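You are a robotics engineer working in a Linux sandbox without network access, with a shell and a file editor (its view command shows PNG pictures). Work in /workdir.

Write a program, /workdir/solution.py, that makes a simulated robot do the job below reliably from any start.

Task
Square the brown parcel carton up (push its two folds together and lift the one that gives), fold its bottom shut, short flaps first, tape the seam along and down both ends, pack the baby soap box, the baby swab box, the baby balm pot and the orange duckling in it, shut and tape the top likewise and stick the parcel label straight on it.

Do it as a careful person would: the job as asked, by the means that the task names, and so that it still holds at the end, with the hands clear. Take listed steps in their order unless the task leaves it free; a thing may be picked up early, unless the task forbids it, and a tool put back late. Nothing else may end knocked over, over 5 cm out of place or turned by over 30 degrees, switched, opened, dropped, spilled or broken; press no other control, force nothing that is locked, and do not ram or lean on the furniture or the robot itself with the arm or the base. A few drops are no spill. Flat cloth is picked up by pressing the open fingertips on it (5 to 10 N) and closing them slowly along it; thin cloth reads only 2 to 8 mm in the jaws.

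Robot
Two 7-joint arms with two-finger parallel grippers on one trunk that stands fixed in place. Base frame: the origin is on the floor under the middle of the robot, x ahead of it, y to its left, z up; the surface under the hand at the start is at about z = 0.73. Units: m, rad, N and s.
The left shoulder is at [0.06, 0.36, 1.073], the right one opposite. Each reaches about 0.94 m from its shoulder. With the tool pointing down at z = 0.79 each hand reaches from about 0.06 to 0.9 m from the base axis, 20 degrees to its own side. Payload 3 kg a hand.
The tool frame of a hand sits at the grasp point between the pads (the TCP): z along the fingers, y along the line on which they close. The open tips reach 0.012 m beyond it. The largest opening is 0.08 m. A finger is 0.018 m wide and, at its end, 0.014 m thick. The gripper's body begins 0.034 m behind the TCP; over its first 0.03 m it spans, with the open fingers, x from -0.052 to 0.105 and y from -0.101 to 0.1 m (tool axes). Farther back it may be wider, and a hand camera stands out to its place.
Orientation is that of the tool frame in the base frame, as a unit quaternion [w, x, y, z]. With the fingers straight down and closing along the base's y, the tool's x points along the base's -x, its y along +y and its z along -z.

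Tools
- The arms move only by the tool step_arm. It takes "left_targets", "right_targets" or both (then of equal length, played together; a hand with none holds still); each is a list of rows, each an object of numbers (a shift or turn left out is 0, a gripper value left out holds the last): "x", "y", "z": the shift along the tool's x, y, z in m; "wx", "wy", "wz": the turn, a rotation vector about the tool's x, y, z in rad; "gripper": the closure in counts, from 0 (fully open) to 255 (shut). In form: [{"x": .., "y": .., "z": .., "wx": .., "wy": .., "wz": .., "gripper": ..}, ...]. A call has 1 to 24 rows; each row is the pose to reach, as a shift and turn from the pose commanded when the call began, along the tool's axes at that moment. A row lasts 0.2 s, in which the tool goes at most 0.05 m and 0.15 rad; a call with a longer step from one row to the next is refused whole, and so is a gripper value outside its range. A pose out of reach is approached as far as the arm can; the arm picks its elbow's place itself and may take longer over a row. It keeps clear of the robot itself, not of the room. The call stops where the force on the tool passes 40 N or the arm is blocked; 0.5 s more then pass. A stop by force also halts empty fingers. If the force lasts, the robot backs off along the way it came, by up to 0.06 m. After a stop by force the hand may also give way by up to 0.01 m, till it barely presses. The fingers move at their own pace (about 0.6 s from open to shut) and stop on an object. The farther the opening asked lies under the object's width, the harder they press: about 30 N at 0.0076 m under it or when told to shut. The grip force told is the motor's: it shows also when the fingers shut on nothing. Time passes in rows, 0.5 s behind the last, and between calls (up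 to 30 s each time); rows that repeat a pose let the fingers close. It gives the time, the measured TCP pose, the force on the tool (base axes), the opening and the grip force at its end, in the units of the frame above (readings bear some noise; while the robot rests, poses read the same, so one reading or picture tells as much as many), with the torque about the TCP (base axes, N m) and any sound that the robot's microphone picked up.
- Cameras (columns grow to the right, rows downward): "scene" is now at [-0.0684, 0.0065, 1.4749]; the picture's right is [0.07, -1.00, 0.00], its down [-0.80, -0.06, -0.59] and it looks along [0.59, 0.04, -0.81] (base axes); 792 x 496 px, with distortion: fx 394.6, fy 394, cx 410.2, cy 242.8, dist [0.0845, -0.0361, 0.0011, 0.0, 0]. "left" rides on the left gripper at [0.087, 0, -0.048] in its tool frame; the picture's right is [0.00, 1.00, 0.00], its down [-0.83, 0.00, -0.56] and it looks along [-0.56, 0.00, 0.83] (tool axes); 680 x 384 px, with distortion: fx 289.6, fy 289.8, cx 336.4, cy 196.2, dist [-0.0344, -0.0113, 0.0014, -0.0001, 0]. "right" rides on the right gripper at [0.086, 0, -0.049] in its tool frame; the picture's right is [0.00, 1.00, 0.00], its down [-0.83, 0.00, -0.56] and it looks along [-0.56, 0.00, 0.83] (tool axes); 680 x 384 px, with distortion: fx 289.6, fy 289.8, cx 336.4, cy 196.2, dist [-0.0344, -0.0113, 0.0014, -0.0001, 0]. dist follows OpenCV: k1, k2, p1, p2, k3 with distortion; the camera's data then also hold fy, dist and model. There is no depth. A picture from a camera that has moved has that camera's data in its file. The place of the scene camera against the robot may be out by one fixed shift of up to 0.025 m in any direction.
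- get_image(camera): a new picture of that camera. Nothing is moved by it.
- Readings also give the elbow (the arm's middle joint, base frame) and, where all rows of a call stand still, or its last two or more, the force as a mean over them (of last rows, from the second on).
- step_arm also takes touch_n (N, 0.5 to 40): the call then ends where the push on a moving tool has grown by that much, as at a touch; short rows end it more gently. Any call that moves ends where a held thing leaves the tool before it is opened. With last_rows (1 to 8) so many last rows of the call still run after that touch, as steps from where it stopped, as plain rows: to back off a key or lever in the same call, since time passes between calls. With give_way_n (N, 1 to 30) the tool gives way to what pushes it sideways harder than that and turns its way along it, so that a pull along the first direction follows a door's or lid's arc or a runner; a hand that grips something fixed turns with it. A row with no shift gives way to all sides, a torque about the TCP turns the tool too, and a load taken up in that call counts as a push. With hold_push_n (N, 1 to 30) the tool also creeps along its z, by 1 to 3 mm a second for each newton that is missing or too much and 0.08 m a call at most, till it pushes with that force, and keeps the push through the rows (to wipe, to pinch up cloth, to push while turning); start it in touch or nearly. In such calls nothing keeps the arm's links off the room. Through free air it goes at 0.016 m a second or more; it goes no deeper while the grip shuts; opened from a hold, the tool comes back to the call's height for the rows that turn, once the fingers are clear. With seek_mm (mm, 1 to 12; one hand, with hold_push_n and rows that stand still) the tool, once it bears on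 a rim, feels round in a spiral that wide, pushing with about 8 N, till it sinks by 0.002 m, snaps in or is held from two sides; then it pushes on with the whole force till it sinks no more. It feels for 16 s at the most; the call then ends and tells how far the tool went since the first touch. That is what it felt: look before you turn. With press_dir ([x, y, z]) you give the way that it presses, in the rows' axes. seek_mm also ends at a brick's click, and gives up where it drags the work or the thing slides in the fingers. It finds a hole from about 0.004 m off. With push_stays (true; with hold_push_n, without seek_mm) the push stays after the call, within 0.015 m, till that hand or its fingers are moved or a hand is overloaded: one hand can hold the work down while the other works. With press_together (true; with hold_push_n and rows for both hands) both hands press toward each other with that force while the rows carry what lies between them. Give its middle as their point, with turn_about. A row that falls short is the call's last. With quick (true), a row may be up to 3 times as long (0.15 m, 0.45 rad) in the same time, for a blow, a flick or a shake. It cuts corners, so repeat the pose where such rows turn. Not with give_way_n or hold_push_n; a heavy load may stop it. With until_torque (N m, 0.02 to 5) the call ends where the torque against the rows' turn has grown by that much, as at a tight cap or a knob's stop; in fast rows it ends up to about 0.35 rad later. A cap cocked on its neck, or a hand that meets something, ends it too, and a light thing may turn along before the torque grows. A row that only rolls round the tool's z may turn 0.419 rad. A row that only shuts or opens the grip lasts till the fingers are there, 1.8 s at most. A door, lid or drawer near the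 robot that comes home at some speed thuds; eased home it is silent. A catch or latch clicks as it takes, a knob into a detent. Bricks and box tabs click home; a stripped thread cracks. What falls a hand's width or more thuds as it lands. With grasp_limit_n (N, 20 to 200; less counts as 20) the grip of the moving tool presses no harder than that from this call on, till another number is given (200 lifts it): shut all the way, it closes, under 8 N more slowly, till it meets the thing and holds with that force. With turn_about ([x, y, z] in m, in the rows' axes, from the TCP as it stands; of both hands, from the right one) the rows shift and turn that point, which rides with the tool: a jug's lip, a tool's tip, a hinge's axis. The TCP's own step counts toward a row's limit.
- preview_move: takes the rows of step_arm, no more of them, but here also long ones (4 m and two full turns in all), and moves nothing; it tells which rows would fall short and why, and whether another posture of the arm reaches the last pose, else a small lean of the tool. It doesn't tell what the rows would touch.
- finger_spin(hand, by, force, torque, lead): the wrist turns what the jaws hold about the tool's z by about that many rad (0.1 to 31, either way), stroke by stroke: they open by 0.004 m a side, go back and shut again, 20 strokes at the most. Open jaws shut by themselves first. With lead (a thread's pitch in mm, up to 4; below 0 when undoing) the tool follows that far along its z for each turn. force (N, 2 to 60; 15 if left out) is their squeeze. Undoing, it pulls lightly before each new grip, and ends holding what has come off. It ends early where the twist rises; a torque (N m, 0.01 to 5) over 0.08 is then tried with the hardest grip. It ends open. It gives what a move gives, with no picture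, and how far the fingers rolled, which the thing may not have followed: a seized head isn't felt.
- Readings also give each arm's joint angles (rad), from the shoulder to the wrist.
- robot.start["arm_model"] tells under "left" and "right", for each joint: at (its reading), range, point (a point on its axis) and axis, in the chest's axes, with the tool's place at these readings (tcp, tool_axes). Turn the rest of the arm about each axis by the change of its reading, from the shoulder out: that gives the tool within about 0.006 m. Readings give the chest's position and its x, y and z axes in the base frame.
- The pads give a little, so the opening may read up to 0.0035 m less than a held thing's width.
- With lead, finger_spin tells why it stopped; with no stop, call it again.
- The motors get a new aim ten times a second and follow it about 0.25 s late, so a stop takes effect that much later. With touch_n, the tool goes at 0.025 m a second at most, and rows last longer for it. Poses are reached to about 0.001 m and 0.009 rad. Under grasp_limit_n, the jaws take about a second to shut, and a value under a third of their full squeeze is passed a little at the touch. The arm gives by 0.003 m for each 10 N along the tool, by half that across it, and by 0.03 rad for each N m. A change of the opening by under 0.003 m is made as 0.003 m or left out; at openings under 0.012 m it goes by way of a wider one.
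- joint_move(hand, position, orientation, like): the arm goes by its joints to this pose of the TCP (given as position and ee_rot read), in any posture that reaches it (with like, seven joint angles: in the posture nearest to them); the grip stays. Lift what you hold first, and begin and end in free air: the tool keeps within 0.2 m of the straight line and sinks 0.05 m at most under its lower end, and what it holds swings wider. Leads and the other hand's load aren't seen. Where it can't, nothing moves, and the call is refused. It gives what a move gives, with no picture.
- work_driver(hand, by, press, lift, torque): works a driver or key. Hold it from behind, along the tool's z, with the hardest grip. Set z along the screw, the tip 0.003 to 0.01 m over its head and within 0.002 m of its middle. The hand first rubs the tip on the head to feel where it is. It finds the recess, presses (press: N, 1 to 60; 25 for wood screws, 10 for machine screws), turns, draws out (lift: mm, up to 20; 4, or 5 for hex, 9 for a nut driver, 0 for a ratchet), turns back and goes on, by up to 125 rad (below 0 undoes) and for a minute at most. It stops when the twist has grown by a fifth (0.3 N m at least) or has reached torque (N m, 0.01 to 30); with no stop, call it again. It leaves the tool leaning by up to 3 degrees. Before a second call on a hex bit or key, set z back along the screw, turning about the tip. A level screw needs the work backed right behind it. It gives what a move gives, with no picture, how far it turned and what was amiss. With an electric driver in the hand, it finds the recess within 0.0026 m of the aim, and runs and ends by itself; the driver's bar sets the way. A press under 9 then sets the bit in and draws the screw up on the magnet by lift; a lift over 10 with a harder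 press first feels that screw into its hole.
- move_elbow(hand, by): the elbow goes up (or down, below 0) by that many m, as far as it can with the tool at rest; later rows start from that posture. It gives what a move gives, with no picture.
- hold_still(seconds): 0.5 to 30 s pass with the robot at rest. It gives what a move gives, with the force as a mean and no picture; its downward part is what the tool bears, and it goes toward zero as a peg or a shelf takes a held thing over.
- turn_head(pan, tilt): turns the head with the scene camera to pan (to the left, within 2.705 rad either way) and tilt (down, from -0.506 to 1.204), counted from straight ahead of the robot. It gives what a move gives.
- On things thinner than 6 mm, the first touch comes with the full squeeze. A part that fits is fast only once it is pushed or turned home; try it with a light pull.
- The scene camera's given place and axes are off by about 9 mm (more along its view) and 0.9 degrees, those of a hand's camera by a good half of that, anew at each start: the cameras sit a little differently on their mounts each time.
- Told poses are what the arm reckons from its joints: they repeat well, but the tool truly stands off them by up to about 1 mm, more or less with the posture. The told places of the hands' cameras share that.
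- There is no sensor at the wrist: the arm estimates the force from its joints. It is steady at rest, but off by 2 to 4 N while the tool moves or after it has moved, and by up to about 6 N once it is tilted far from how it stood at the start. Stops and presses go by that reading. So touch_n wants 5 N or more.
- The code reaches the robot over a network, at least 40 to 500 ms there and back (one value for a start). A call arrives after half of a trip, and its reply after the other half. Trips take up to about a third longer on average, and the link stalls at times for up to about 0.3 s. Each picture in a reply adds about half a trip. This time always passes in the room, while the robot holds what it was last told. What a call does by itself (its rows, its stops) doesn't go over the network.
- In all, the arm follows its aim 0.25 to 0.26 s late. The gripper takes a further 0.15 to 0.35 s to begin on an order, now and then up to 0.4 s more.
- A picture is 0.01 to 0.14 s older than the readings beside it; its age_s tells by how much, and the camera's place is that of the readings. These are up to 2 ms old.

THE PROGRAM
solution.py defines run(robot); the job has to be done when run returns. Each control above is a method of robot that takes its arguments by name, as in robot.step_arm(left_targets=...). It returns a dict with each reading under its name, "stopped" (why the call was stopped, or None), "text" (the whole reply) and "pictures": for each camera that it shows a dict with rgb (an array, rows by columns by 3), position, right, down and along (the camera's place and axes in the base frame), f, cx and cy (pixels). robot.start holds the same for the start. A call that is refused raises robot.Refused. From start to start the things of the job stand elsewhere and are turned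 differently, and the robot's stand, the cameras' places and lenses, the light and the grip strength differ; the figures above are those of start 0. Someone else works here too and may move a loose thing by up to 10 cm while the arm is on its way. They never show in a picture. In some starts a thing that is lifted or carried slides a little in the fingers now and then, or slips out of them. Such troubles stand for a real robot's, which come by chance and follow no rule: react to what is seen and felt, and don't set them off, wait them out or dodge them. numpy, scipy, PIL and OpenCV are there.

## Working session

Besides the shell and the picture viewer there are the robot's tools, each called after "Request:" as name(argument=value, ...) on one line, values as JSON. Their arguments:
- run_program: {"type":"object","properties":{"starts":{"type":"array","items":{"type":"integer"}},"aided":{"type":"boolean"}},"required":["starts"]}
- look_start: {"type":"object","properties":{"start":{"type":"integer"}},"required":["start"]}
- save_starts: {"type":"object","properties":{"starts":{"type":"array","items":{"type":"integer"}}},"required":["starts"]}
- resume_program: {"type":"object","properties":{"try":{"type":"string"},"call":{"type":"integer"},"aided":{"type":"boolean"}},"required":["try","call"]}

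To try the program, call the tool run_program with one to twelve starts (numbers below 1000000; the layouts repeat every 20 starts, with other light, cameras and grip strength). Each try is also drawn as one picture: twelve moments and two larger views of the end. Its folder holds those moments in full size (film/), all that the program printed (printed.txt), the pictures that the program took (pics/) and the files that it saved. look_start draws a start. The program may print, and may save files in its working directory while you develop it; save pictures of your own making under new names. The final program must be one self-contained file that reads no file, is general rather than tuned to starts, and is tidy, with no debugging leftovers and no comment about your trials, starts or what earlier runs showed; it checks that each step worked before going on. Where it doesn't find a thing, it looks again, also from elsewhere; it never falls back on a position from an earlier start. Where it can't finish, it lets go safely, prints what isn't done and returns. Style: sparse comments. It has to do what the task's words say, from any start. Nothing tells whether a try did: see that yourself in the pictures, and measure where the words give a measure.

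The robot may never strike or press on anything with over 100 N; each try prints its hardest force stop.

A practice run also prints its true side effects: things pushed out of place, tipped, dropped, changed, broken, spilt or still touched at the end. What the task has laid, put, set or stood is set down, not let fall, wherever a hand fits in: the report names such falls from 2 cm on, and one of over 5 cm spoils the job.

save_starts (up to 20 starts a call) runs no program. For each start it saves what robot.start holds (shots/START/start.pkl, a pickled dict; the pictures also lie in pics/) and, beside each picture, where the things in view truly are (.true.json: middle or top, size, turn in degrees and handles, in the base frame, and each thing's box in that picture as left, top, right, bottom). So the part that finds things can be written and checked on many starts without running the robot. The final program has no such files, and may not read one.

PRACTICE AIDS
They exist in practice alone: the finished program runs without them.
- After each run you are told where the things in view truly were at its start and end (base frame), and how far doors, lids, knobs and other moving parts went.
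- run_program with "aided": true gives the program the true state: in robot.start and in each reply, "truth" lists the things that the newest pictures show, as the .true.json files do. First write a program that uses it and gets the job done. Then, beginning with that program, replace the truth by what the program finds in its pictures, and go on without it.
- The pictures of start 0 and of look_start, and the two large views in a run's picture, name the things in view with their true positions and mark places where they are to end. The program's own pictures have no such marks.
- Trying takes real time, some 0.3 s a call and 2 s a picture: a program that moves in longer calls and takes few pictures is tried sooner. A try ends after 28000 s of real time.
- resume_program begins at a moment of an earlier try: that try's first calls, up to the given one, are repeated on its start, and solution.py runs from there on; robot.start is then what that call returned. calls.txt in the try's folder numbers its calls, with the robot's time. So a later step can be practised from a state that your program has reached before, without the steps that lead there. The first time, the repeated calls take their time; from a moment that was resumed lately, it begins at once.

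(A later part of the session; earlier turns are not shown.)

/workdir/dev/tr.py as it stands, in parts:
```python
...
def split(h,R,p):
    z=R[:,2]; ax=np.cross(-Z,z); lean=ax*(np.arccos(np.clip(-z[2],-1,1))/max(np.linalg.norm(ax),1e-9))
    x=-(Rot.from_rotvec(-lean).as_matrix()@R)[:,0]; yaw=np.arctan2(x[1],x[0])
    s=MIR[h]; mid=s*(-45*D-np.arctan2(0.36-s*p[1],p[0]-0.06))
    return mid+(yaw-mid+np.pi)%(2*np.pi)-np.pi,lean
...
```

```bash
cd /workdir; cat dev/fin.py; echo ----; cat dev/endv.py; echo ----; python3 dev/fin.py '145_start28*'; python3 dev/endv.py '145_start28*'; grep -n -i "force\|stop" runs/145_start288/calls.txt | head; ls runs/145_start288
```

```text
"""fin.py GLOB: tape ends and contents from the pictures of runs without a log"""
import sys,json,glob,cv2,numpy as np
rows=[]
def crop(f,J,m,half,S):
    e=np.array(J['position']); q=np.array([J['right'],J['down'],J['along']])@(m-e); px=np.array([J['cx'],J['cy']])+J['f']*q[:2]/q[2]; h=int(half*J['f']/q[2])
    im=cv2.getRectSubPix(cv2.imread(f),(2*h,2*h),tuple(map(float,px))); im=cv2.resize(im,(S,S),interpolation=cv2.INTER_CUBIC); return np.uint8(255*(im/255.)**0.65)
S=130
for d in [d for p in sys.argv[1:] for d in sorted(glob.glob('/workdir/runs/'+p))]:
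    o=[];last=None
    for f in sorted(glob.glob(d+'/pics/*.png'),key=lambda f:int(f.split('/')[-1].split('_')[0])):
        if 'scene' in f: continue
        J=json.load(open(f[:-3]+'json')); e=np.array(J['position']); a=np.array(J['along']); pitch=np.degrees(np.arccos(-a[2])); h=a*(1,1,0); h/=np.linalg.norm(h)+1e-9
        for cam,H in (('right',0.22),('left',0.17)):
            for rim in (0.9165,0.8435):
                if cam in f and abs(e[2]-rim-H)<0.003 and abs(pitch-6-np.degrees(np.arctan2(0.14,H)))<1.5:
                    im=crop(f,J,e+0.14*h-(H+0.015)*np.array([0,0,1]),0.085,S); cv2.putText(im,d[-3:]+' '+f.split('/')[-1][:5],(4,14),0,.45,(0,255,255),1); o.append(im)
        if 'left' in f and abs(e[2]-1.09)<0.003 and abs(pitch-6)<1.5 and e[1]<-0.1: last=crop(f,J,e-np.array([0,0,0.3]),0.16,S)
    if last is not None: o.insert(0,last)
    rows.append(o)
rows=[o[i:i+7] for o in rows for i in range(0,len(o),7)]
C=max(map(len,rows)); B=np.zeros((S,S,3),np.uint8)
rows=[np.hstack(o+[B]*(C-len(o))) for o in rows]
if len(rows)>6:
    rows+=[rows[0]*0]*(len(rows)%2); n=len(rows)//2; G=np.hstack([np.vstack(rows[:n]),np.vstack(rows[n:])])
else: G=np.vstack(rows)
cv2.imwrite('/tmp/fin.png',G); print(G.shape)
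----
"""endv.py GLOB: the last picture of the finished parcel in each run"""
import sys,glob,json,cv2,numpy as np
o=[]
for d in [d for p in sys.argv[1:] for d in sorted(glob.glob('/workdir/runs/'+p))]:
    fs=sorted(glob.glob(d+'/pics/*_right.png'),key=lambda f:int(f.split('/')[-1].split('_')[0]))
    for f in fs[::-1]:
        J=json.load(open(f[:-3]+'json')); e=np.array(J['position']); a=np.array(J['along']); h=a*(1,1,0); h/=np.linalg.norm(h)
        if h[0]<-0.6 and e[2]>1.05:
            m=e+0.21*h; m[2]=0.83; q=np.array([J['right'],J['down'],J['along']])@(m-e); px=np.array([J['cx'],J['cy']])+J['f']*q[:2]/q[2]
            im=cv2.resize(cv2.getRectSubPix(cv2.imread(f),(240,190),tuple(map(float,px))),(264,209)); cv2.putText(im,d[-3:],(4,14),0,.5,(0,255,255),1); o.append(im); break
o+=[o[0]*0]*(-len(o)%5)
cv2.imwrite('/tmp/endv.png',np.vstack([np.hstack(o[i:i+5]) for i in range(0,len(o),5)]))
----
(650, 1560, 3)
calls.txt
film
film.png
pics
printed.txt
solution.py
```

View /tmp/fin.png

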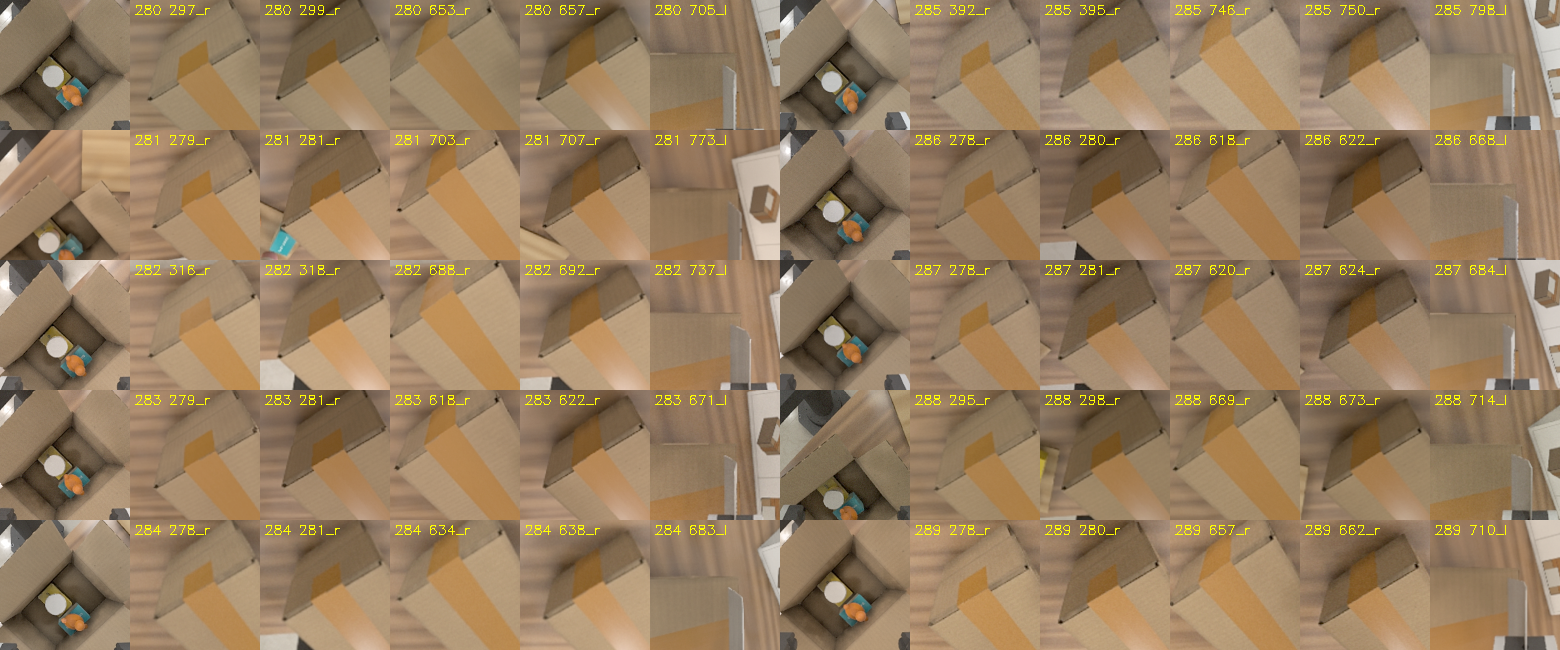

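View /tmp/endv.png

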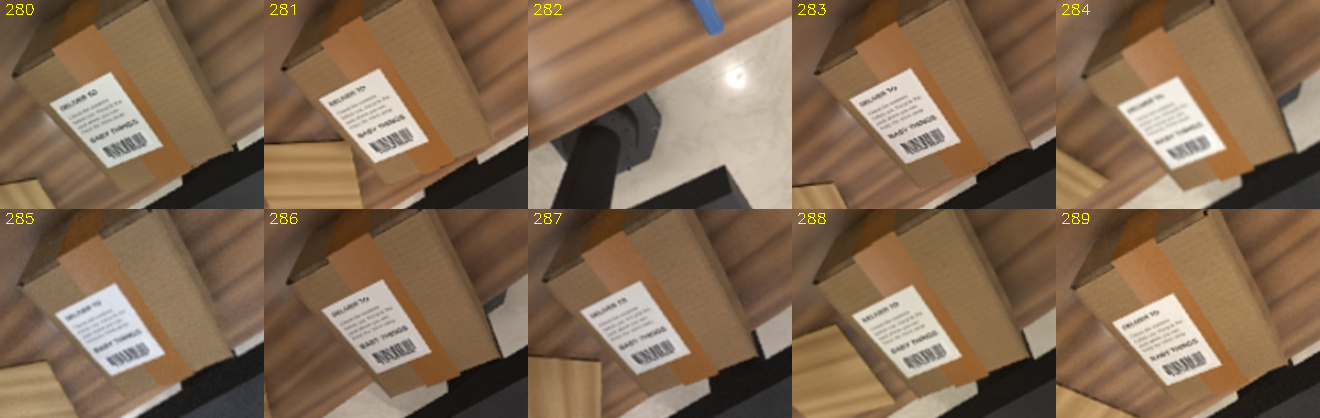

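```bash
cd /workdir; head -5 runs/145_start288/calls.txt; cut -c1-200 runs/145_start288/calls.txt | awk '{print $3,$4}' | sort | uniq -c | sort -rn | head; ls runs/145_start288/pics | grep png | tr '\n' ' '; ls runs/145_start288/film; grep -n "def move" -A45 src/a_core.py
```

```text
1 1.3 s step_arm
2 3.9 s joint_move
3 6.0 s joint_move
4 7.5 s joint_move
5 7.7 s get_image
    383 s step_arm
    172 s joint_move
    138 s get_image
      6 s hold_still
000_left.png 000_right.png 000_scene.png 006_right.png 008_right.png 011_right.png 013_right.png 016_right.png 019_right.png 023_left.png 025_left.png 027_left.png 030_left.png 032_left.png 035_left.png 040_right.png 045_right.png 061_right.png 067_right.png 072_right.png 077_left.png 078_right.png 090_right.png 094_right.png 102_left.png 103_right.png 122_right.png 126_right.png 131_right.png 157_right.png 159_right.png 164_left.png 165_right.png 175_right.png 177_right.png 182_left.png 183_right.png 204_right.png 207_right.png 211_left.png 212_right.png 222_right.png 224_right.png 229_left.png 230_right.png 241_right.png 243_right.png 246_right.png 250_right.png 257_left.png 291_right.png 293_right.png 295_right.png 298_right.png 300_right.png 302_right.png 306_left.png 307_right.png 317_right.png 319_right.png 323_left.png 324_right.png 335_right.png 337_right.png 341_left.png 342_right.png 355_right.png 357_right.png 362_left.png 363_right.png 372_right.png 374_right.png 378_right.png 388_right.png 390_right.png 395_left.png 396_right.png 405_right.png 407_right.png 411_left.png 417_left.png 423_left.png 432_left.png 436_right.png 439_right.png 443_left.png 448_left.png 453_right.png 455_right.png 459_left.png 465_left.png 472_left.png 481_left.png 486_right.png 488_right.png 492_left.png 497_left.png 503_left.png 513_left.png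 517_right.png 519_right.png 523_left.png 528_left.png 535_left.png 545_left.png 549_right.png 551_right.png 555_left.png 556_right.png 566_right.png 568_right.png 572_left.png 573_right.png 595_right.png 597_right.png 601_left.png 602_right.png 612_right.png 614_right.png 617_right.png 622_right.png 628_left.png 661_right.png 665_right.png 669_right.png 673_right.png 676_right.png 678_right.png 683_left.png 684_right.png 693_right.png 695_right.png 699_left.png 703_left.png 714_left.png 716_left.png 734_right.png 738_right.png 742_right.png 746_right.png 759_right.png 00_0s.png
01_65s.png
02_104s.png
03_165s.png
04_248s.png
05_390s.png
06_540s.png
07_792s.png
08_926s.png
09_1141s.png
10_1339s.png
11_1584s.png
158:    def move(self, ways, speed=0.2, spin=35, grip=None, **options):
159-        """Take each hand through its poses (m/s, deg/s). True if a touch ended the move."""
160-        ways = {h: w if isinstance(w, list) else [w] for h, w in ways.items()}
161-        rows = {h: [] for h in ways}
162-        last = dict(self.aim)
163-        for poses in zip(*ways.values()):
164-            steps = {h: (p - last[h][0], Rotation.from_matrix(last[h][1].T @ R).as_rotvec())
165-                     for h, (p, R) in zip(ways, poses)}
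166-            seconds = max(max(np.linalg.norm(d) / speed, np.linalg.norm(r) / np.radians(spin))
167-                          for d, r in steps.values())
168-            n = max(1, int(np.ceil(seconds / 0.2 - 1e-6)))
169-            for h, (d, r) in steps.items():
170-                p, R = last[h]
171-                rows[h] += [(p + d * i / n, R @ Rotation.from_rotvec(r * i / n).as_matrix()) for i in range(1, n + 1)]
172-                last[h] = rows[h][-1]
173-        for first in range(0, len(next(iter(rows.values()))), 24):
174-            part = {h: r[first:first + 24] for h, r in rows.items()}
175-            targets = {h + '_targets': [self.row(h, pose, grip) for pose in r] for h, r in part.items()}
176-            self.now = self.robot.step_arm(**targets, **options)
177-            short = 'out of reach' in self.now['text']
178-            for h in ways:
179-                self.aim[h] = self.pose(h) if short or self.now['stopped'] else part[h][-1]
180-            if short:
181-                raise Setback(next(line for line in self.now['text'].split('\n') if 'out of reach' in line))
182-            if self.now['stopped']:
183-                if 'touch_n' in options and 'as was asked' in self.now['stopped']:
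184-                    return True
185-                raise (Slip if 'left the tool' in self.now['stopped'] else Setback)(self.now['stopped'])
186-        return False
187-
188-    def row(self, hand, pose, grip):
189-        p, R = self.aim[hand]
190-        step = np.r_[R.T @ (pose[0] - p), Rotation.from_matrix(R.T @ pose[1]).as_rotvec()]
191-        row = dict(zip(('x', 'y', 'z', 'wx', 'wy', 'wz'), map(float, step)))
192-        value = grip.get(hand) if isinstance(grip, dict) else grip
193-        return row if value is None else dict(row, gripper=value)
194-
195-    def rise(self, hands, height, **options):
196-        low = {h: within_reach(h, at_height(self.aim[h], height)) for h in hands if self.aim[h][0][2] < height - 0.002}
197-        if low:
198-            self.move(low, **options)
199-
200-    def carry(self, hand, pose, height, **options):
201-        """Up to height, across without winding the wrist past its stops, and down onto pose."""
202-        self.rise([hand], height, **options)
203-        (p0, R0), (p1, R1) = self.aim[hand], at_height(pose, max(height, pose[0][2]))
```

```bash
cd /workdir; grep -n "suppress\|except " solution.py; grep -n "touch_n" solution.py | cut -c1-170; ls runs/145_start281/pics | grep png | tr '\n' ' '; echo; ls runs/145_start282/pics | grep png | tail -22 | tr '\n' ' '; echo; ls runs/145_start273/pics | grep png | tail -8 | tr '\n' ' '; python3 dev/fin.py '145_start273'; cp /tmp/fin.png /tmp/fin273.png
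```

```text
3:from contextlib import contextmanager, suppress
217:            except NoWay:
231:        except self.robot.Refused as refusal:
242:        except Setback:
254:        except Setback as setback:
935:            with suppress(Setback):
941:            with suppress(Setback):
946:                with suppress(Setback):
949:        with suppress(Setback):
1660:            with suppress(Slip):
1695:        except Exception as setback:
183:                if 'touch_n' in options and 'as was asked' in self.now['stopped']:
245:                self.move({h: shifted(self.aim[h], (lowest - left[2]) * Z) for h in SIDE}, speed=0.025, touch_n=8)
947:                    self.move({hand: at_height(self.arms.aim[hand], TABLE + TIP)}, speed=0.025, touch_n=6)
1032:        self.move({'right': shifted(grasp, 0.002 * Z)}, speed=0.02, touch_n=12)
1053:        if self.move({'right': grasp}, speed=0.025, touch_n=10) or self.arms.grip('right', SHUT) < 0.025:
1070:        if self.move({'right': hand()}, speed=0.025, touch_n=10) or abs(self.arms.grip('right', SHUT) - 0.057) > 0.011:
1094:        if not self.move({'right': shifted(way[0], -0.012 * Z)}, speed=0.02, touch_n=7):
1179:        if self.move({'left': pinch(2, 0.015, -0.004)['left']}, speed=0.005, touch_n=6):
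1591:            if self.move({'left': shifted(grasp, height * Z)}, speed=0.025, touch_n=10):
1616:        self.move({'left': shifted(pose, 0.0015 * Z)}, speed=0.02, touch_n=12)
000_left.png 000_right.png 000_scene.png 006_right.png 009_right.png 011_right.png 013_right.png 016_right.png 019_right.png 023_left.png 025_left.png 027_left.png 030_left.png 032_left.png 035_left.png 040_right.png 045_right.png 060_right.png 066_right.png 071_right.png 077_left.png 078_right.png 089_right.png 094_right.png 101_left.png 103_right.png 123_right.png 127_right.png 132_right.png 158_right.png 160_right.png 165_left.png 166_right.png 176_right.png 178_right.png 183_left.png 184_right.png 205_right.png 208_right.png 212_left.png 213_right.png 224_right.png 226_right.png 230_right.png 234_right.png 240_left.png 275_right.png 277_right.png 279_right.png 281_right.png 284_right.png 286_right.png 290_left.png 291_right.png 302_right.png 304_right.png 309_left.png 310_right.png 323_right.png 325_right.png 329_left.png 330_right.png 340_right.png 342_right.png 345_right.png 356_right.png 358_right.png 362_left.png 363_right.png 373_right.png 375_right.png 379_left.png 384_left.png 390_left.png 400_left.png 404_right.png 406_right.png 410_left.png 414_right.png 425_right.png 427_right.png 431_left.png 437_left.png 449_right.png 451_right.png 455_left.png 459_right.png 470_right.png 472_right.png 476_left.png 481_left.png 489_left.png 498_left.png 502_right.png 504_right.png 509_left.png 514_left.png 520_left.png 529_left.png 533_right.png 535_right.png 540_left.png 545_left.png 552_left.png 561_left.png 565_right.png 568_right.png 572_left.png 573_right.png 582_right.png 584_right.png 588_left.png 589_right.png 611_right.png 613_right.png 617_left.png 618_right.png 629_right.png 631_right.png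 635_left.png 636_right.png 646_right.png 648_right.png 651_right.png 656_right.png 662_left.png 695_right.png 699_right.png 703_right.png 707_right.png 710_right.png 712_right.png 717_left.png 718_right.png 728_right.png 732_right.png 736_left.png 737_right.png 748_right.png 752_right.png 758_left.png 762_left.png 773_left.png 775_left.png 793_right.png 797_right.png 801_right.png 805_right.png 817_right.png 
704_left.png 705_right.png 715_right.png 718_right.png 722_left.png 726_left.png 737_left.png 739_left.png 757_right.png 761_right.png 765_right.png 769_right.png 779_right.png 782_right.png 784_right.png 786_right.png 789_right.png 793_right.png 806_right.png 809_right.png 811_right.png 813_right.png 
677_left.png 688_left.png 690_left.png 708_right.png 712_right.png 716_right.png 720_right.png 732_right.png (130, 780, 3)
```

View /workdir/runs/145_start288/film.png

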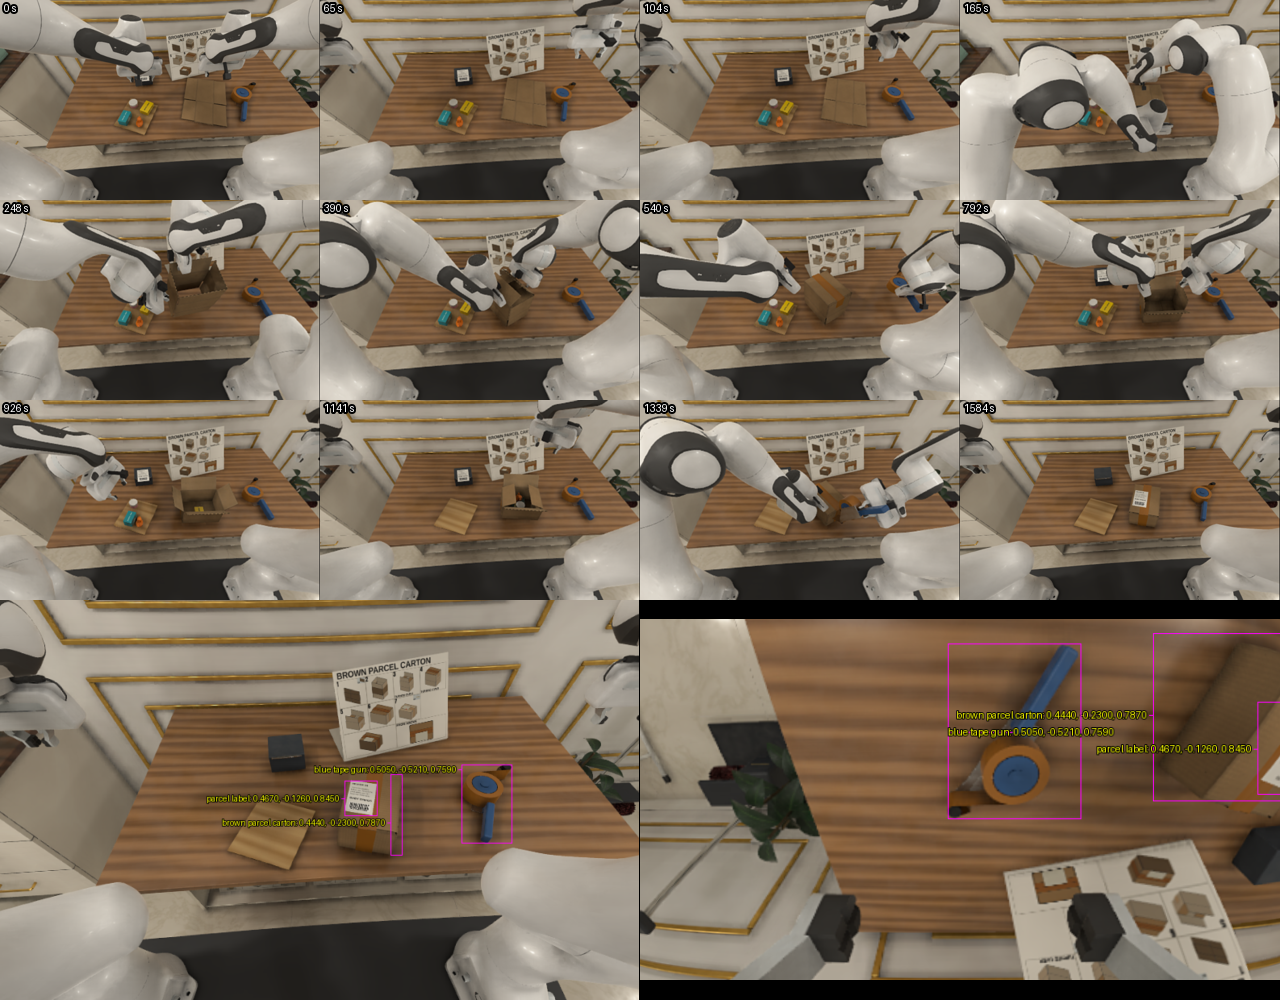

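```bash
cd /workdir; sed -n 128,157p solution.py; sed -n 205,263p solution.py; python3 - <<'E'
import re
L=[l.split() for l in open('runs/145_start288/calls.txt')]
print([ ' '.join(l) for l in L if len(l)!=4][:10])
E
python3 - <<'E'
import cv2,numpy as np
R='/workdir/runs/145_start'
fs=[('281/pics/561_left.png'),('281/pics/565_right.png'),('282/pics/769_right.png'),('282/film/'),('273/pics/720_right.png'),('273/film/')]
import glob
o=[]
for f in fs:
    p=R+f
    if p.endswith('/'): p=sorted(glob.glob(p+'*.png'))[-1]
    im=cv2.resize(cv2.imread(p),(680,384)); cv2.putText(im,f,(4,18),0,.6,(0,255,255),1); o.append(im)
G=np.vstack([np.hstack(o[i:i+2]) for i in (0,2,4)])
s=cv2.imread('/tmp/fin273.png'); s=cv2.resize(s,(1360,int(1360*s.shape[0]/s.shape[1])))
cv2.imwrite('/tmp/chk.png',np.vstack([G,s]))
E
```

```text
    return shifted(pose, 1.1 * (np.clip(reach, nearest, 0.7) - reach) * out)


class Arms:
    """Moves in the base frame. A pose is (position, rotation matrix)."""

    def __init__(self, robot):
        self.robot = robot
        self.now = robot.start
        self.aim = {h: self.pose(h) for h in SIDE}

    def pose(self, hand):
        w, x, y, z = self.now[hand + '_ee_rot']
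        return vec(*self.now[hand + '_position']), Rotation.from_quat([x, y, z, w]).as_matrix()

    def force(self, hand):
        return vec(*self.now[hand + '_wrist_force'])

    def opening(self, hand):
        return self.now[hand + '_opening']

    def wait(self, seconds=0.5):
        self.now = self.robot.hold_still(seconds=seconds)

    def grip(self, hand, value, limit=200):
        self.now = self.robot.step_arm(**{hand + '_targets': [{'gripper': value}] * 2}, grasp_limit_n=limit)
        if self.now['stopped']:
            self.aim[hand] = self.pose(hand)
        return self.opening(hand)

        y0, y1 = (azimuth(hand, p) + SIDE[hand] * wrist_roll(hand, (p, R)) for p, R in ((p0, R0), (p1, R1)))
        self.move({hand: [(p0 + (p1 - p0) * f, Rotation.from_rotvec(lean0 + (lean1 - lean0) * f).as_matrix()
                           @ down(y0 + (y1 - y0) * f)) for f in np.linspace(0, 1, 7)[1:]] + [pose]}, **options)

    def travel(self, goals, height=CLEAR, grip=None, **options):
        """Empty hands: up to height, across by the joints, and down onto the goals."""
        self.rise(goals, height)
        for hand in sorted(goals, key=lambda h: SIDE[h] * self.aim[h][0][1] - 0.17 * (h == 'right')):
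            goal = goals[hand]
            above = within_reach(hand, at_height(goal, max(height, goal[0][2])))
            try:
                self.fly(hand, above)
            except NoWay:
                self.carry(hand, above, height)
                self.fly(hand, above)
        if grip is not None or any(np.linalg.norm(goal[0] - self.aim[h][0]) > 0.001 for h, goal in goals.items()):
            self.move(goals, grip=grip, **options)

    def fly(self, hand, pose, like=None):
        """Go by the joints, through free air, into the posture nearest to like (elbow up if left out)."""
        turn = -SIDE[hand] * np.radians(azimuth(hand, pose[0]))
        like = like or (turn, 0, 0, 2.2, 0, 1.0, np.radians(wrist_roll(hand, pose)))
        x, y, z, w = map(float, Rotation.from_matrix(pose[1]).as_quat())
        try:
            self.now = self.robot.joint_move(hand=hand, position=[float(c) for c in pose[0]],
                                             orientation=[w, x, y, z], like=[float(q) for q in like])
        except self.robot.Refused as refusal:
            raise NoWay(str(refusal))
        self.aim[hand] = self.pose(hand) if self.now['stopped'] else pose
        if self.now['stopped']:
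            raise Setback(self.now['stopped'])

    @contextmanager
    def clamping(self, lowest=np.inf):
        """The hands hold something between them. After a setback they set it down and move apart."""
        try:
            yield
        except Setback:
            left, right = (self.aim[h][0] for h in SIDE)
            if left[2] > lowest:
                self.move({h: shifted(self.aim[h], (lowest - left[2]) * Z) for h in SIDE}, speed=0.025, touch_n=8)
            apart = 0.035 * unit((left - right) * (1, 1, 0))
            self.move({h: shifted(self.aim[h], s * apart) for h, s in SIDE.items()}, speed=0.03)
            raise

    def withdraw(self):
        """Lift both hands away from wherever they are, first apart if one arm lies under the other."""
        try:
            self.rise(SIDE, CLEAR, speed=0.1)
        except Setback as setback:
            if 'other arm' in str(setback):
                self.move({h: shifted(self.aim[h], 0.12 * s * Y) for h, s in SIDE.items()}, speed=0.1)
        self.rest()

    def rest(self, *hands):
        """Lift the hands away to the sides."""
        goals = {h: (vec(0.42, 0.5 if h == 'left' else -0.62, 1.12), down(0)) for h in hands or SIDE}
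        self.travel({h: g for h, g in goals.items() if np.linalg.norm(g[0] - self.aim[h][0]) > 0.01})

[]
```

View /tmp/chk.png

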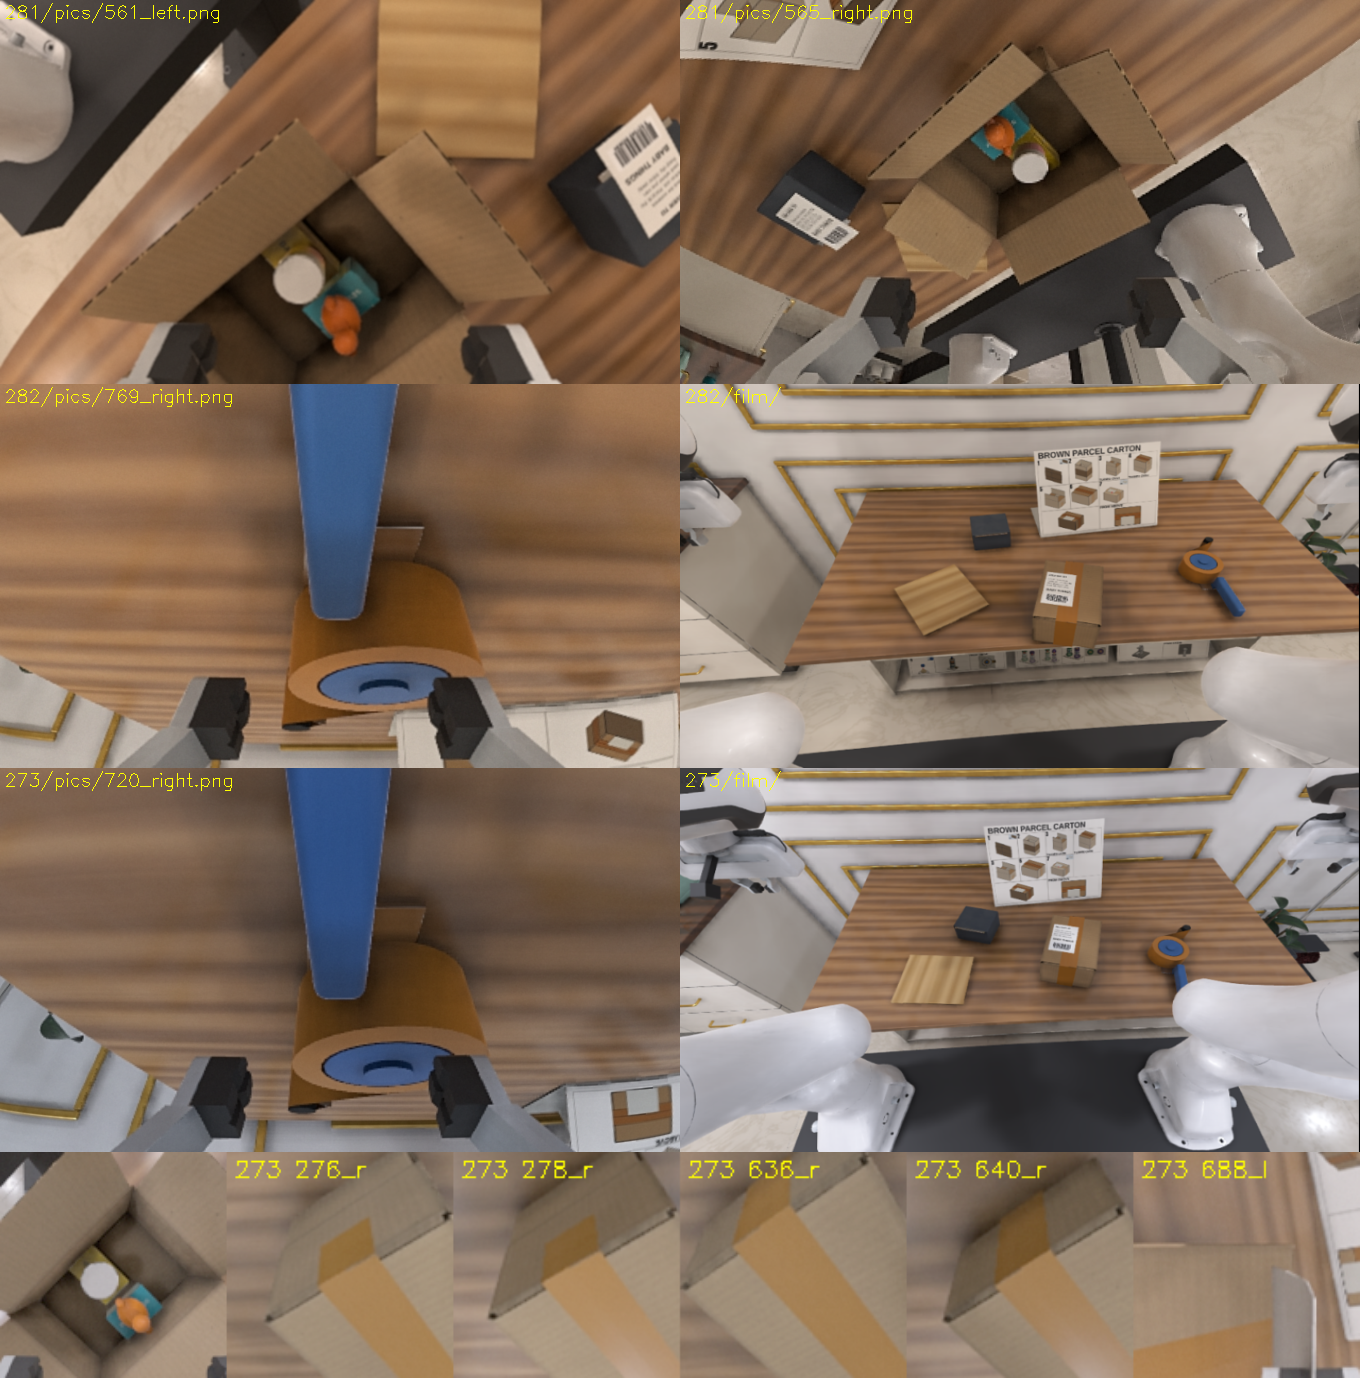

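```bash
cd /workdir; python3 - <<'E'
import difflib, numpy as np
def load(n):
    L=[l.split() for l in open(f'runs/145_start{n}/calls.txt')]
    t=np.array([float(l[1]) for l in L]); return [l[3] for l in L], np.diff(t,prepend=0), t
k,d,t=load(288)
for i in range(0,len(k),25):
    print(i+1, round(t[i]), ' '.join({'step_arm':'s','joint_move':'j','get_image':'I','hold_still':'h'}[a]+('%.1f'%b if a!='get_image' else '') for a,b in zip(k[i:i+25],d[i:i+25])))
E
grep -n "arms.grip(" solution.py | cut -c1-150
```

```text
1 1 s1.3 j2.6 j2.1 j1.5 I j2.8 I j2.8 I j2.2 I j3.5 I j5.7 I j3.7 j2.2 I j1.5 I j2.5 I j1.8 I j2.8
26 42 I j5.9 I j3.2 j13.6 s1.5 I s1.6 j2.1 s2.2 I s2.1 s1.7 s3.0 s2.0 s2.3 s1.6 s2.3 s1.5 s1.8 j5.4 s1.3 I s1.6 j1.8
51 104 j2.3 s0.9 I s1.1 j3.9 s0.9 I j4.9 j3.4 s2.0 I I s2.1 s4.7 s1.5 s2.0 j2.9 s2.0 j1.2 s1.5 I s1.1 j3.8 s1.0 I
76 148 s1.9 j2.0 j3.1 s2.0 s1.9 I I s2.0 s1.8 s1.8 s1.3 s1.2 s0.9 s4.6 s3.0 s5.1 s2.0 s1.9 j3.1 s1.8 j3.2 s1.4 I s1.1 j3.8
101 199 s1.0 I s1.8 j6.9 s2.4 I s2.2 s1.8 s2.1 s2.8 j3.3 s1.3 s3.2 s2.5 s5.6 s1.1 h8.7 s3.1 s1.8 s2.2 s1.7 s2.2 s1.3 s0.9 j3.2
126 264 j2.7 s1.4 I j5.9 I j4.1 j3.2 s1.3 I I s1.6 s4.3 h2.8 s3.3 s1.0 j3.0 s1.0 j3.2 I j6.0 I j4.0 j2.5 s1.1 I
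151 316 I s3.1 s2.2 s1.4 s1.5 s4.3 s2.0 s2.3 s2.4 s1.5 s1.6 s1.7 s4.2 s5.5 s2.1 s2.0 j2.9 s1.1 j4.5 I j5.9 I j7.2 j3.5 s1.7
176 381 I I s1.7 s1.3 s5.2 s2.1 s1.4 j2.1 s1.4 j1.3 I j5.9 I j6.3 j3.1 s1.1 I I s1.7 s1.3 s5.6 s1.5 s2.1 s1.4 j2.9
201 433 s1.4 j1.5 I j5.9 I j4.1 s1.3 I s1.6 j2.0 s2.1 I s2.1 s1.5 s2.9 j3.8 s1.1 I s3.1 s5.4 s1.3 s4.9 s3.6 s1.5 s4.6
226 490 s1.5 s2.1 s2.6 s2.5 s2.6 s5.5 s5.6 s4.9 s5.7 s6.3 s2.1 s1.8 s2.4 s2.0 s3.4 s2.9 s1.5 s2.3 s1.6 j3.7 s1.7 j2.8 s1.3 I j5.9
251 564 I j2.7 I j5.4 I j1.9 I j6.2 I j6.3 j3.2 s1.2 I I s1.9 s1.5 s4.5 s2.2 s1.3 j3.3 s1.4 j1.7 I j5.9 I
276 622 j5.7 j3.4 s1.9 I I s1.9 s1.5 s5.6 s1.5 s2.2 s1.3 j3.4 s1.3 j1.6 I j6.0 I j5.1 j6.1 s1.7 I I s1.7 s2.2 s2.3
301 680 s5.6 s3.1 s2.0 s1.7 s4.0 j3.2 j2.7 j3.2 I j6.0 I j6.8 j2.9 s2.6 I I s5.0 h2.8 s2.5 s1.4 j2.9 s1.3 j1.6 s1.7 I
326 745 j6.0 I j6.3 s1.5 I s1.7 s1.7 s5.6 s1.6 s1.5 s1.2 s1.3 j4.3 s1.4 I j6.1 I j6.9 j3.1 s1.8 I I s5.1 h2.7 s2.5
351 804 s1.4 j2.9 s1.3 j1.5 s1.6 I j6.1 I j5.1 j3.7 s1.9 I s1.4 j1.5 s1.5 s2.5 I s1.1 s2.3 s1.9 s2.4 s3.3 I s4.7 s2.5
376 856 s1.6 s1.5 s3.2 s1.3 j2.0 s1.6 I s1.2 j3.4 j3.2 I j6.1 I j4.2 j2.2 s1.4 I s1.2 j2.8 s1.6 s2.3 I h1.4 s3.4 j3.2
401 908 j3.2 I j6.1 I j4.2 j2.3 s1.5 I s1.2 j2.9 s1.5 s2.4 I s1.1 s2.4 s1.9 s2.2 s5.5 s4.6 I s4.2 s2.5 s1.4 s1.3 s3.0
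426 962 s1.5 j3.7 s1.2 I s1.3 j3.5 j3.2 I j6.1 I j4.2 j2.9 s1.3 I s1.3 j2.0 s1.5 s2.4 I s1.1 s2.3 s2.0 s2.1 s4.5 I
451 1014 s3.9 s2.5 s1.5 s1.6 s2.5 s1.7 j1.9 s1.1 I s1.3 j4.1 j3.2 I j6.0 I j4.2 j3.4 s1.5 I s1.2 j1.8 s1.5 s2.5 I s1.2
476 1062 s2.3 s1.9 s2.5 s5.6 s2.1 I s4.6 s2.5 s1.6 s1.5 s2.8 s1.3 j3.9 s1.7 I s1.3 j3.5 j3.2 I j6.0 I j4.0 j2.6 s1.7 I
501 1118 I s1.7 s5.6 h2.7 s3.4 s2.1 j2.6 s1.3 j3.4 I j6.1 I j4.3 j2.3 s1.5 I I s3.1 s2.9 s1.4 s1.5 s5.5 s3.2 s2.0 s2.4
526 1181 s2.3 s1.5 s1.6 s1.7 s4.2 s5.5 s2.3 s1.9 s1.2 j2.8 s1.6 j4.7 I j6.1 I j7.2 j3.4 s1.1 I I s1.8 s1.4 s5.5 s3.1 s2.3
551 1245 s2.5 j3.1 s1.8 j1.3 I j6.0 I j4.1 s1.4 I s1.7 j2.0 s2.1 I s2.0 s1.8 s2.1 j4.5 s1.5 I s3.1 s5.3 s1.4 s4.9 s3.7
576 1302 s1.5 s4.6 s1.6 s2.1 s2.5 s2.5 s2.6 s5.5 s5.3 s5.0 s5.5 s5.6 s2.3 s1.7 s1.9 s2.1 s3.4 s2.9 s1.5 s2.5 s2.3 s1.3 j3.0 s2.6 j2.8
601 1376 s1.5 I s1.1 j5.9 s0.9 I s1.5 j2.3 s1.2 I s1.3 j5.3 s1.1 I s1.4 j2.3 I j6.7 I j6.5 j4.5 s1.3 I I s1.8
626 1425 s1.5 s4.2 s2.2 s1.7 j3.0 s1.8 j1.8 I j6.0 I j4.3 j3.4 s1.4 I s1.1 j2.4 s1.7 I s1.9 s1.3 s1.6 s1.5 s1.6 s1.3 s1.5
651 1476 s4.8 s1.3 s2.4 I s5.2 I j4.2 s1.6 s3.2 s2.3 s1.6 s5.5 s2.1 s1.9 j3.8 s5.6 s5.5 s2.1 s2.0 j3.5 j3.0 s1.6 I s1.1 j5.9
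676 1543 s0.9 I s1.4 j3.6 s1.3 I s1.6 j2.0 s2.2 I s2.0 s2.0 s2.1 s2.3 s2.9 s1.6 s1.5 s2.6 s2.5 j2.8 s1.4 I s1.6 j1.7
948:                self.arms.grip(hand, counts(self.arms.opening(hand) + 0.014))
1020:        if abs(self.arms.grip('right', SHUT) - 0.022) > 0.004:
1033:        self.arms.grip('right', 70)
1053:        if self.move({'right': grasp}, speed=0.025, touch_n=10) or self.arms.grip('right', SHUT) < 0.025:
1057:        self.arms.grip('right', 50)
1070:        if self.move({'right': hand()}, speed=0.025, touch_n=10) or abs(self.arms.grip('right', SHUT) - 0.057) > 0.011:
1076:        self.arms.grip('right', OPEN)
1113:        if abs(self.arms.grip('right', SHUT, limit=20) - 0.022) > 0.004:
1120:        self.arms.grip('right', 70)
1229:        self.arms.grip('right', 100)
1296:        self.arms.grip('left', SHUT)
1302:        self.arms.grip('left', 225)
1361:        self.arms.grip('right', SHUT)
1364:        self.arms.grip('right', 110)
1607:        if self.arms.grip('left', SHUT, limit=20) < min(width, *gift.holds.values()) - 0.014:
1617:        self.arms.grip('left', counts(self.arms.opening('left') + 0.012))
1662:            self.arms.grip('left', value)
1681:        self.arms.grip('left', 200)
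```

```bash
cd /workdir; cmp solution.py runs/145_start289/solution.py && cmp solution.py runs/145_start280/solution.py && echo "identical to the tested file"; grep -nE "open\(|pickle|imwrite|\.save\(|truth|np\.load|exec\(|os\.|sys\." solution.py; grep -n "print(" solution.py; grep -n "^import\|^from" solution.py; grep -n "#" solution.py; grep -niE "trial|earlier|start [0-9]|debug|todo" solution.py
```

```text
identical to the tested file
1137:            self.break_open(self.flat)
1160:    def break_open(self, flat):
1696:            print('While trying to %s: %s' % (what, setback))
1710:            print('Not done:', '; '.join(what for what, _ in stages[k:]))
1712:    print('The parcel is packed, taped and labelled.')
2:import itertools
3:from contextlib import contextmanager, suppress
5:import cv2
6:import numpy as np
7:from scipy import ndimage
8:from scipy.optimize import least_squares
9:from scipy.spatial.transform import Rotation
15:TIP = 0.012                     # fingertips beyond the TCP
16:CLEAR = 1.08                    # TCP height at which a hand passes over everything
17:BOARD = 0.008                   # thickness of the gift board
18:FOUND = 0.5                     # share of an outline that has to agree with the pictures
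19:PATIENCE = 6                    # setbacks after which a stage is given up
20:SURVEY = {                      # x, y, yaw and tilt of the hand
265:# Shapes. A model maps its parameters (x, y, yaw, ...) to convex parts, each a list of points.
330:# Colours. Each maps log(R/G), log(G/B) and the brightness to evidence from -1 to 1.
468:    x = np.zeros(len(guess) + 1)    # in units of spread; the last is how far the blur swells the outline
990:    # The tape gun
1123:    # Squaring up
1237:    # Flaps
1345:    # Turning the carton
1378:        # The fingers slip along the walls, so it is pushed across itself only: once before the turn and once after.
1430:    # Tape
1479:        # The gun gives in the jaws: it presses on a wall only while it is pushed ever farther in.
1501:    # Packing
1621:    # The label
1675:            # It has sprung up and hides the carton's far end: lay it anew.
```

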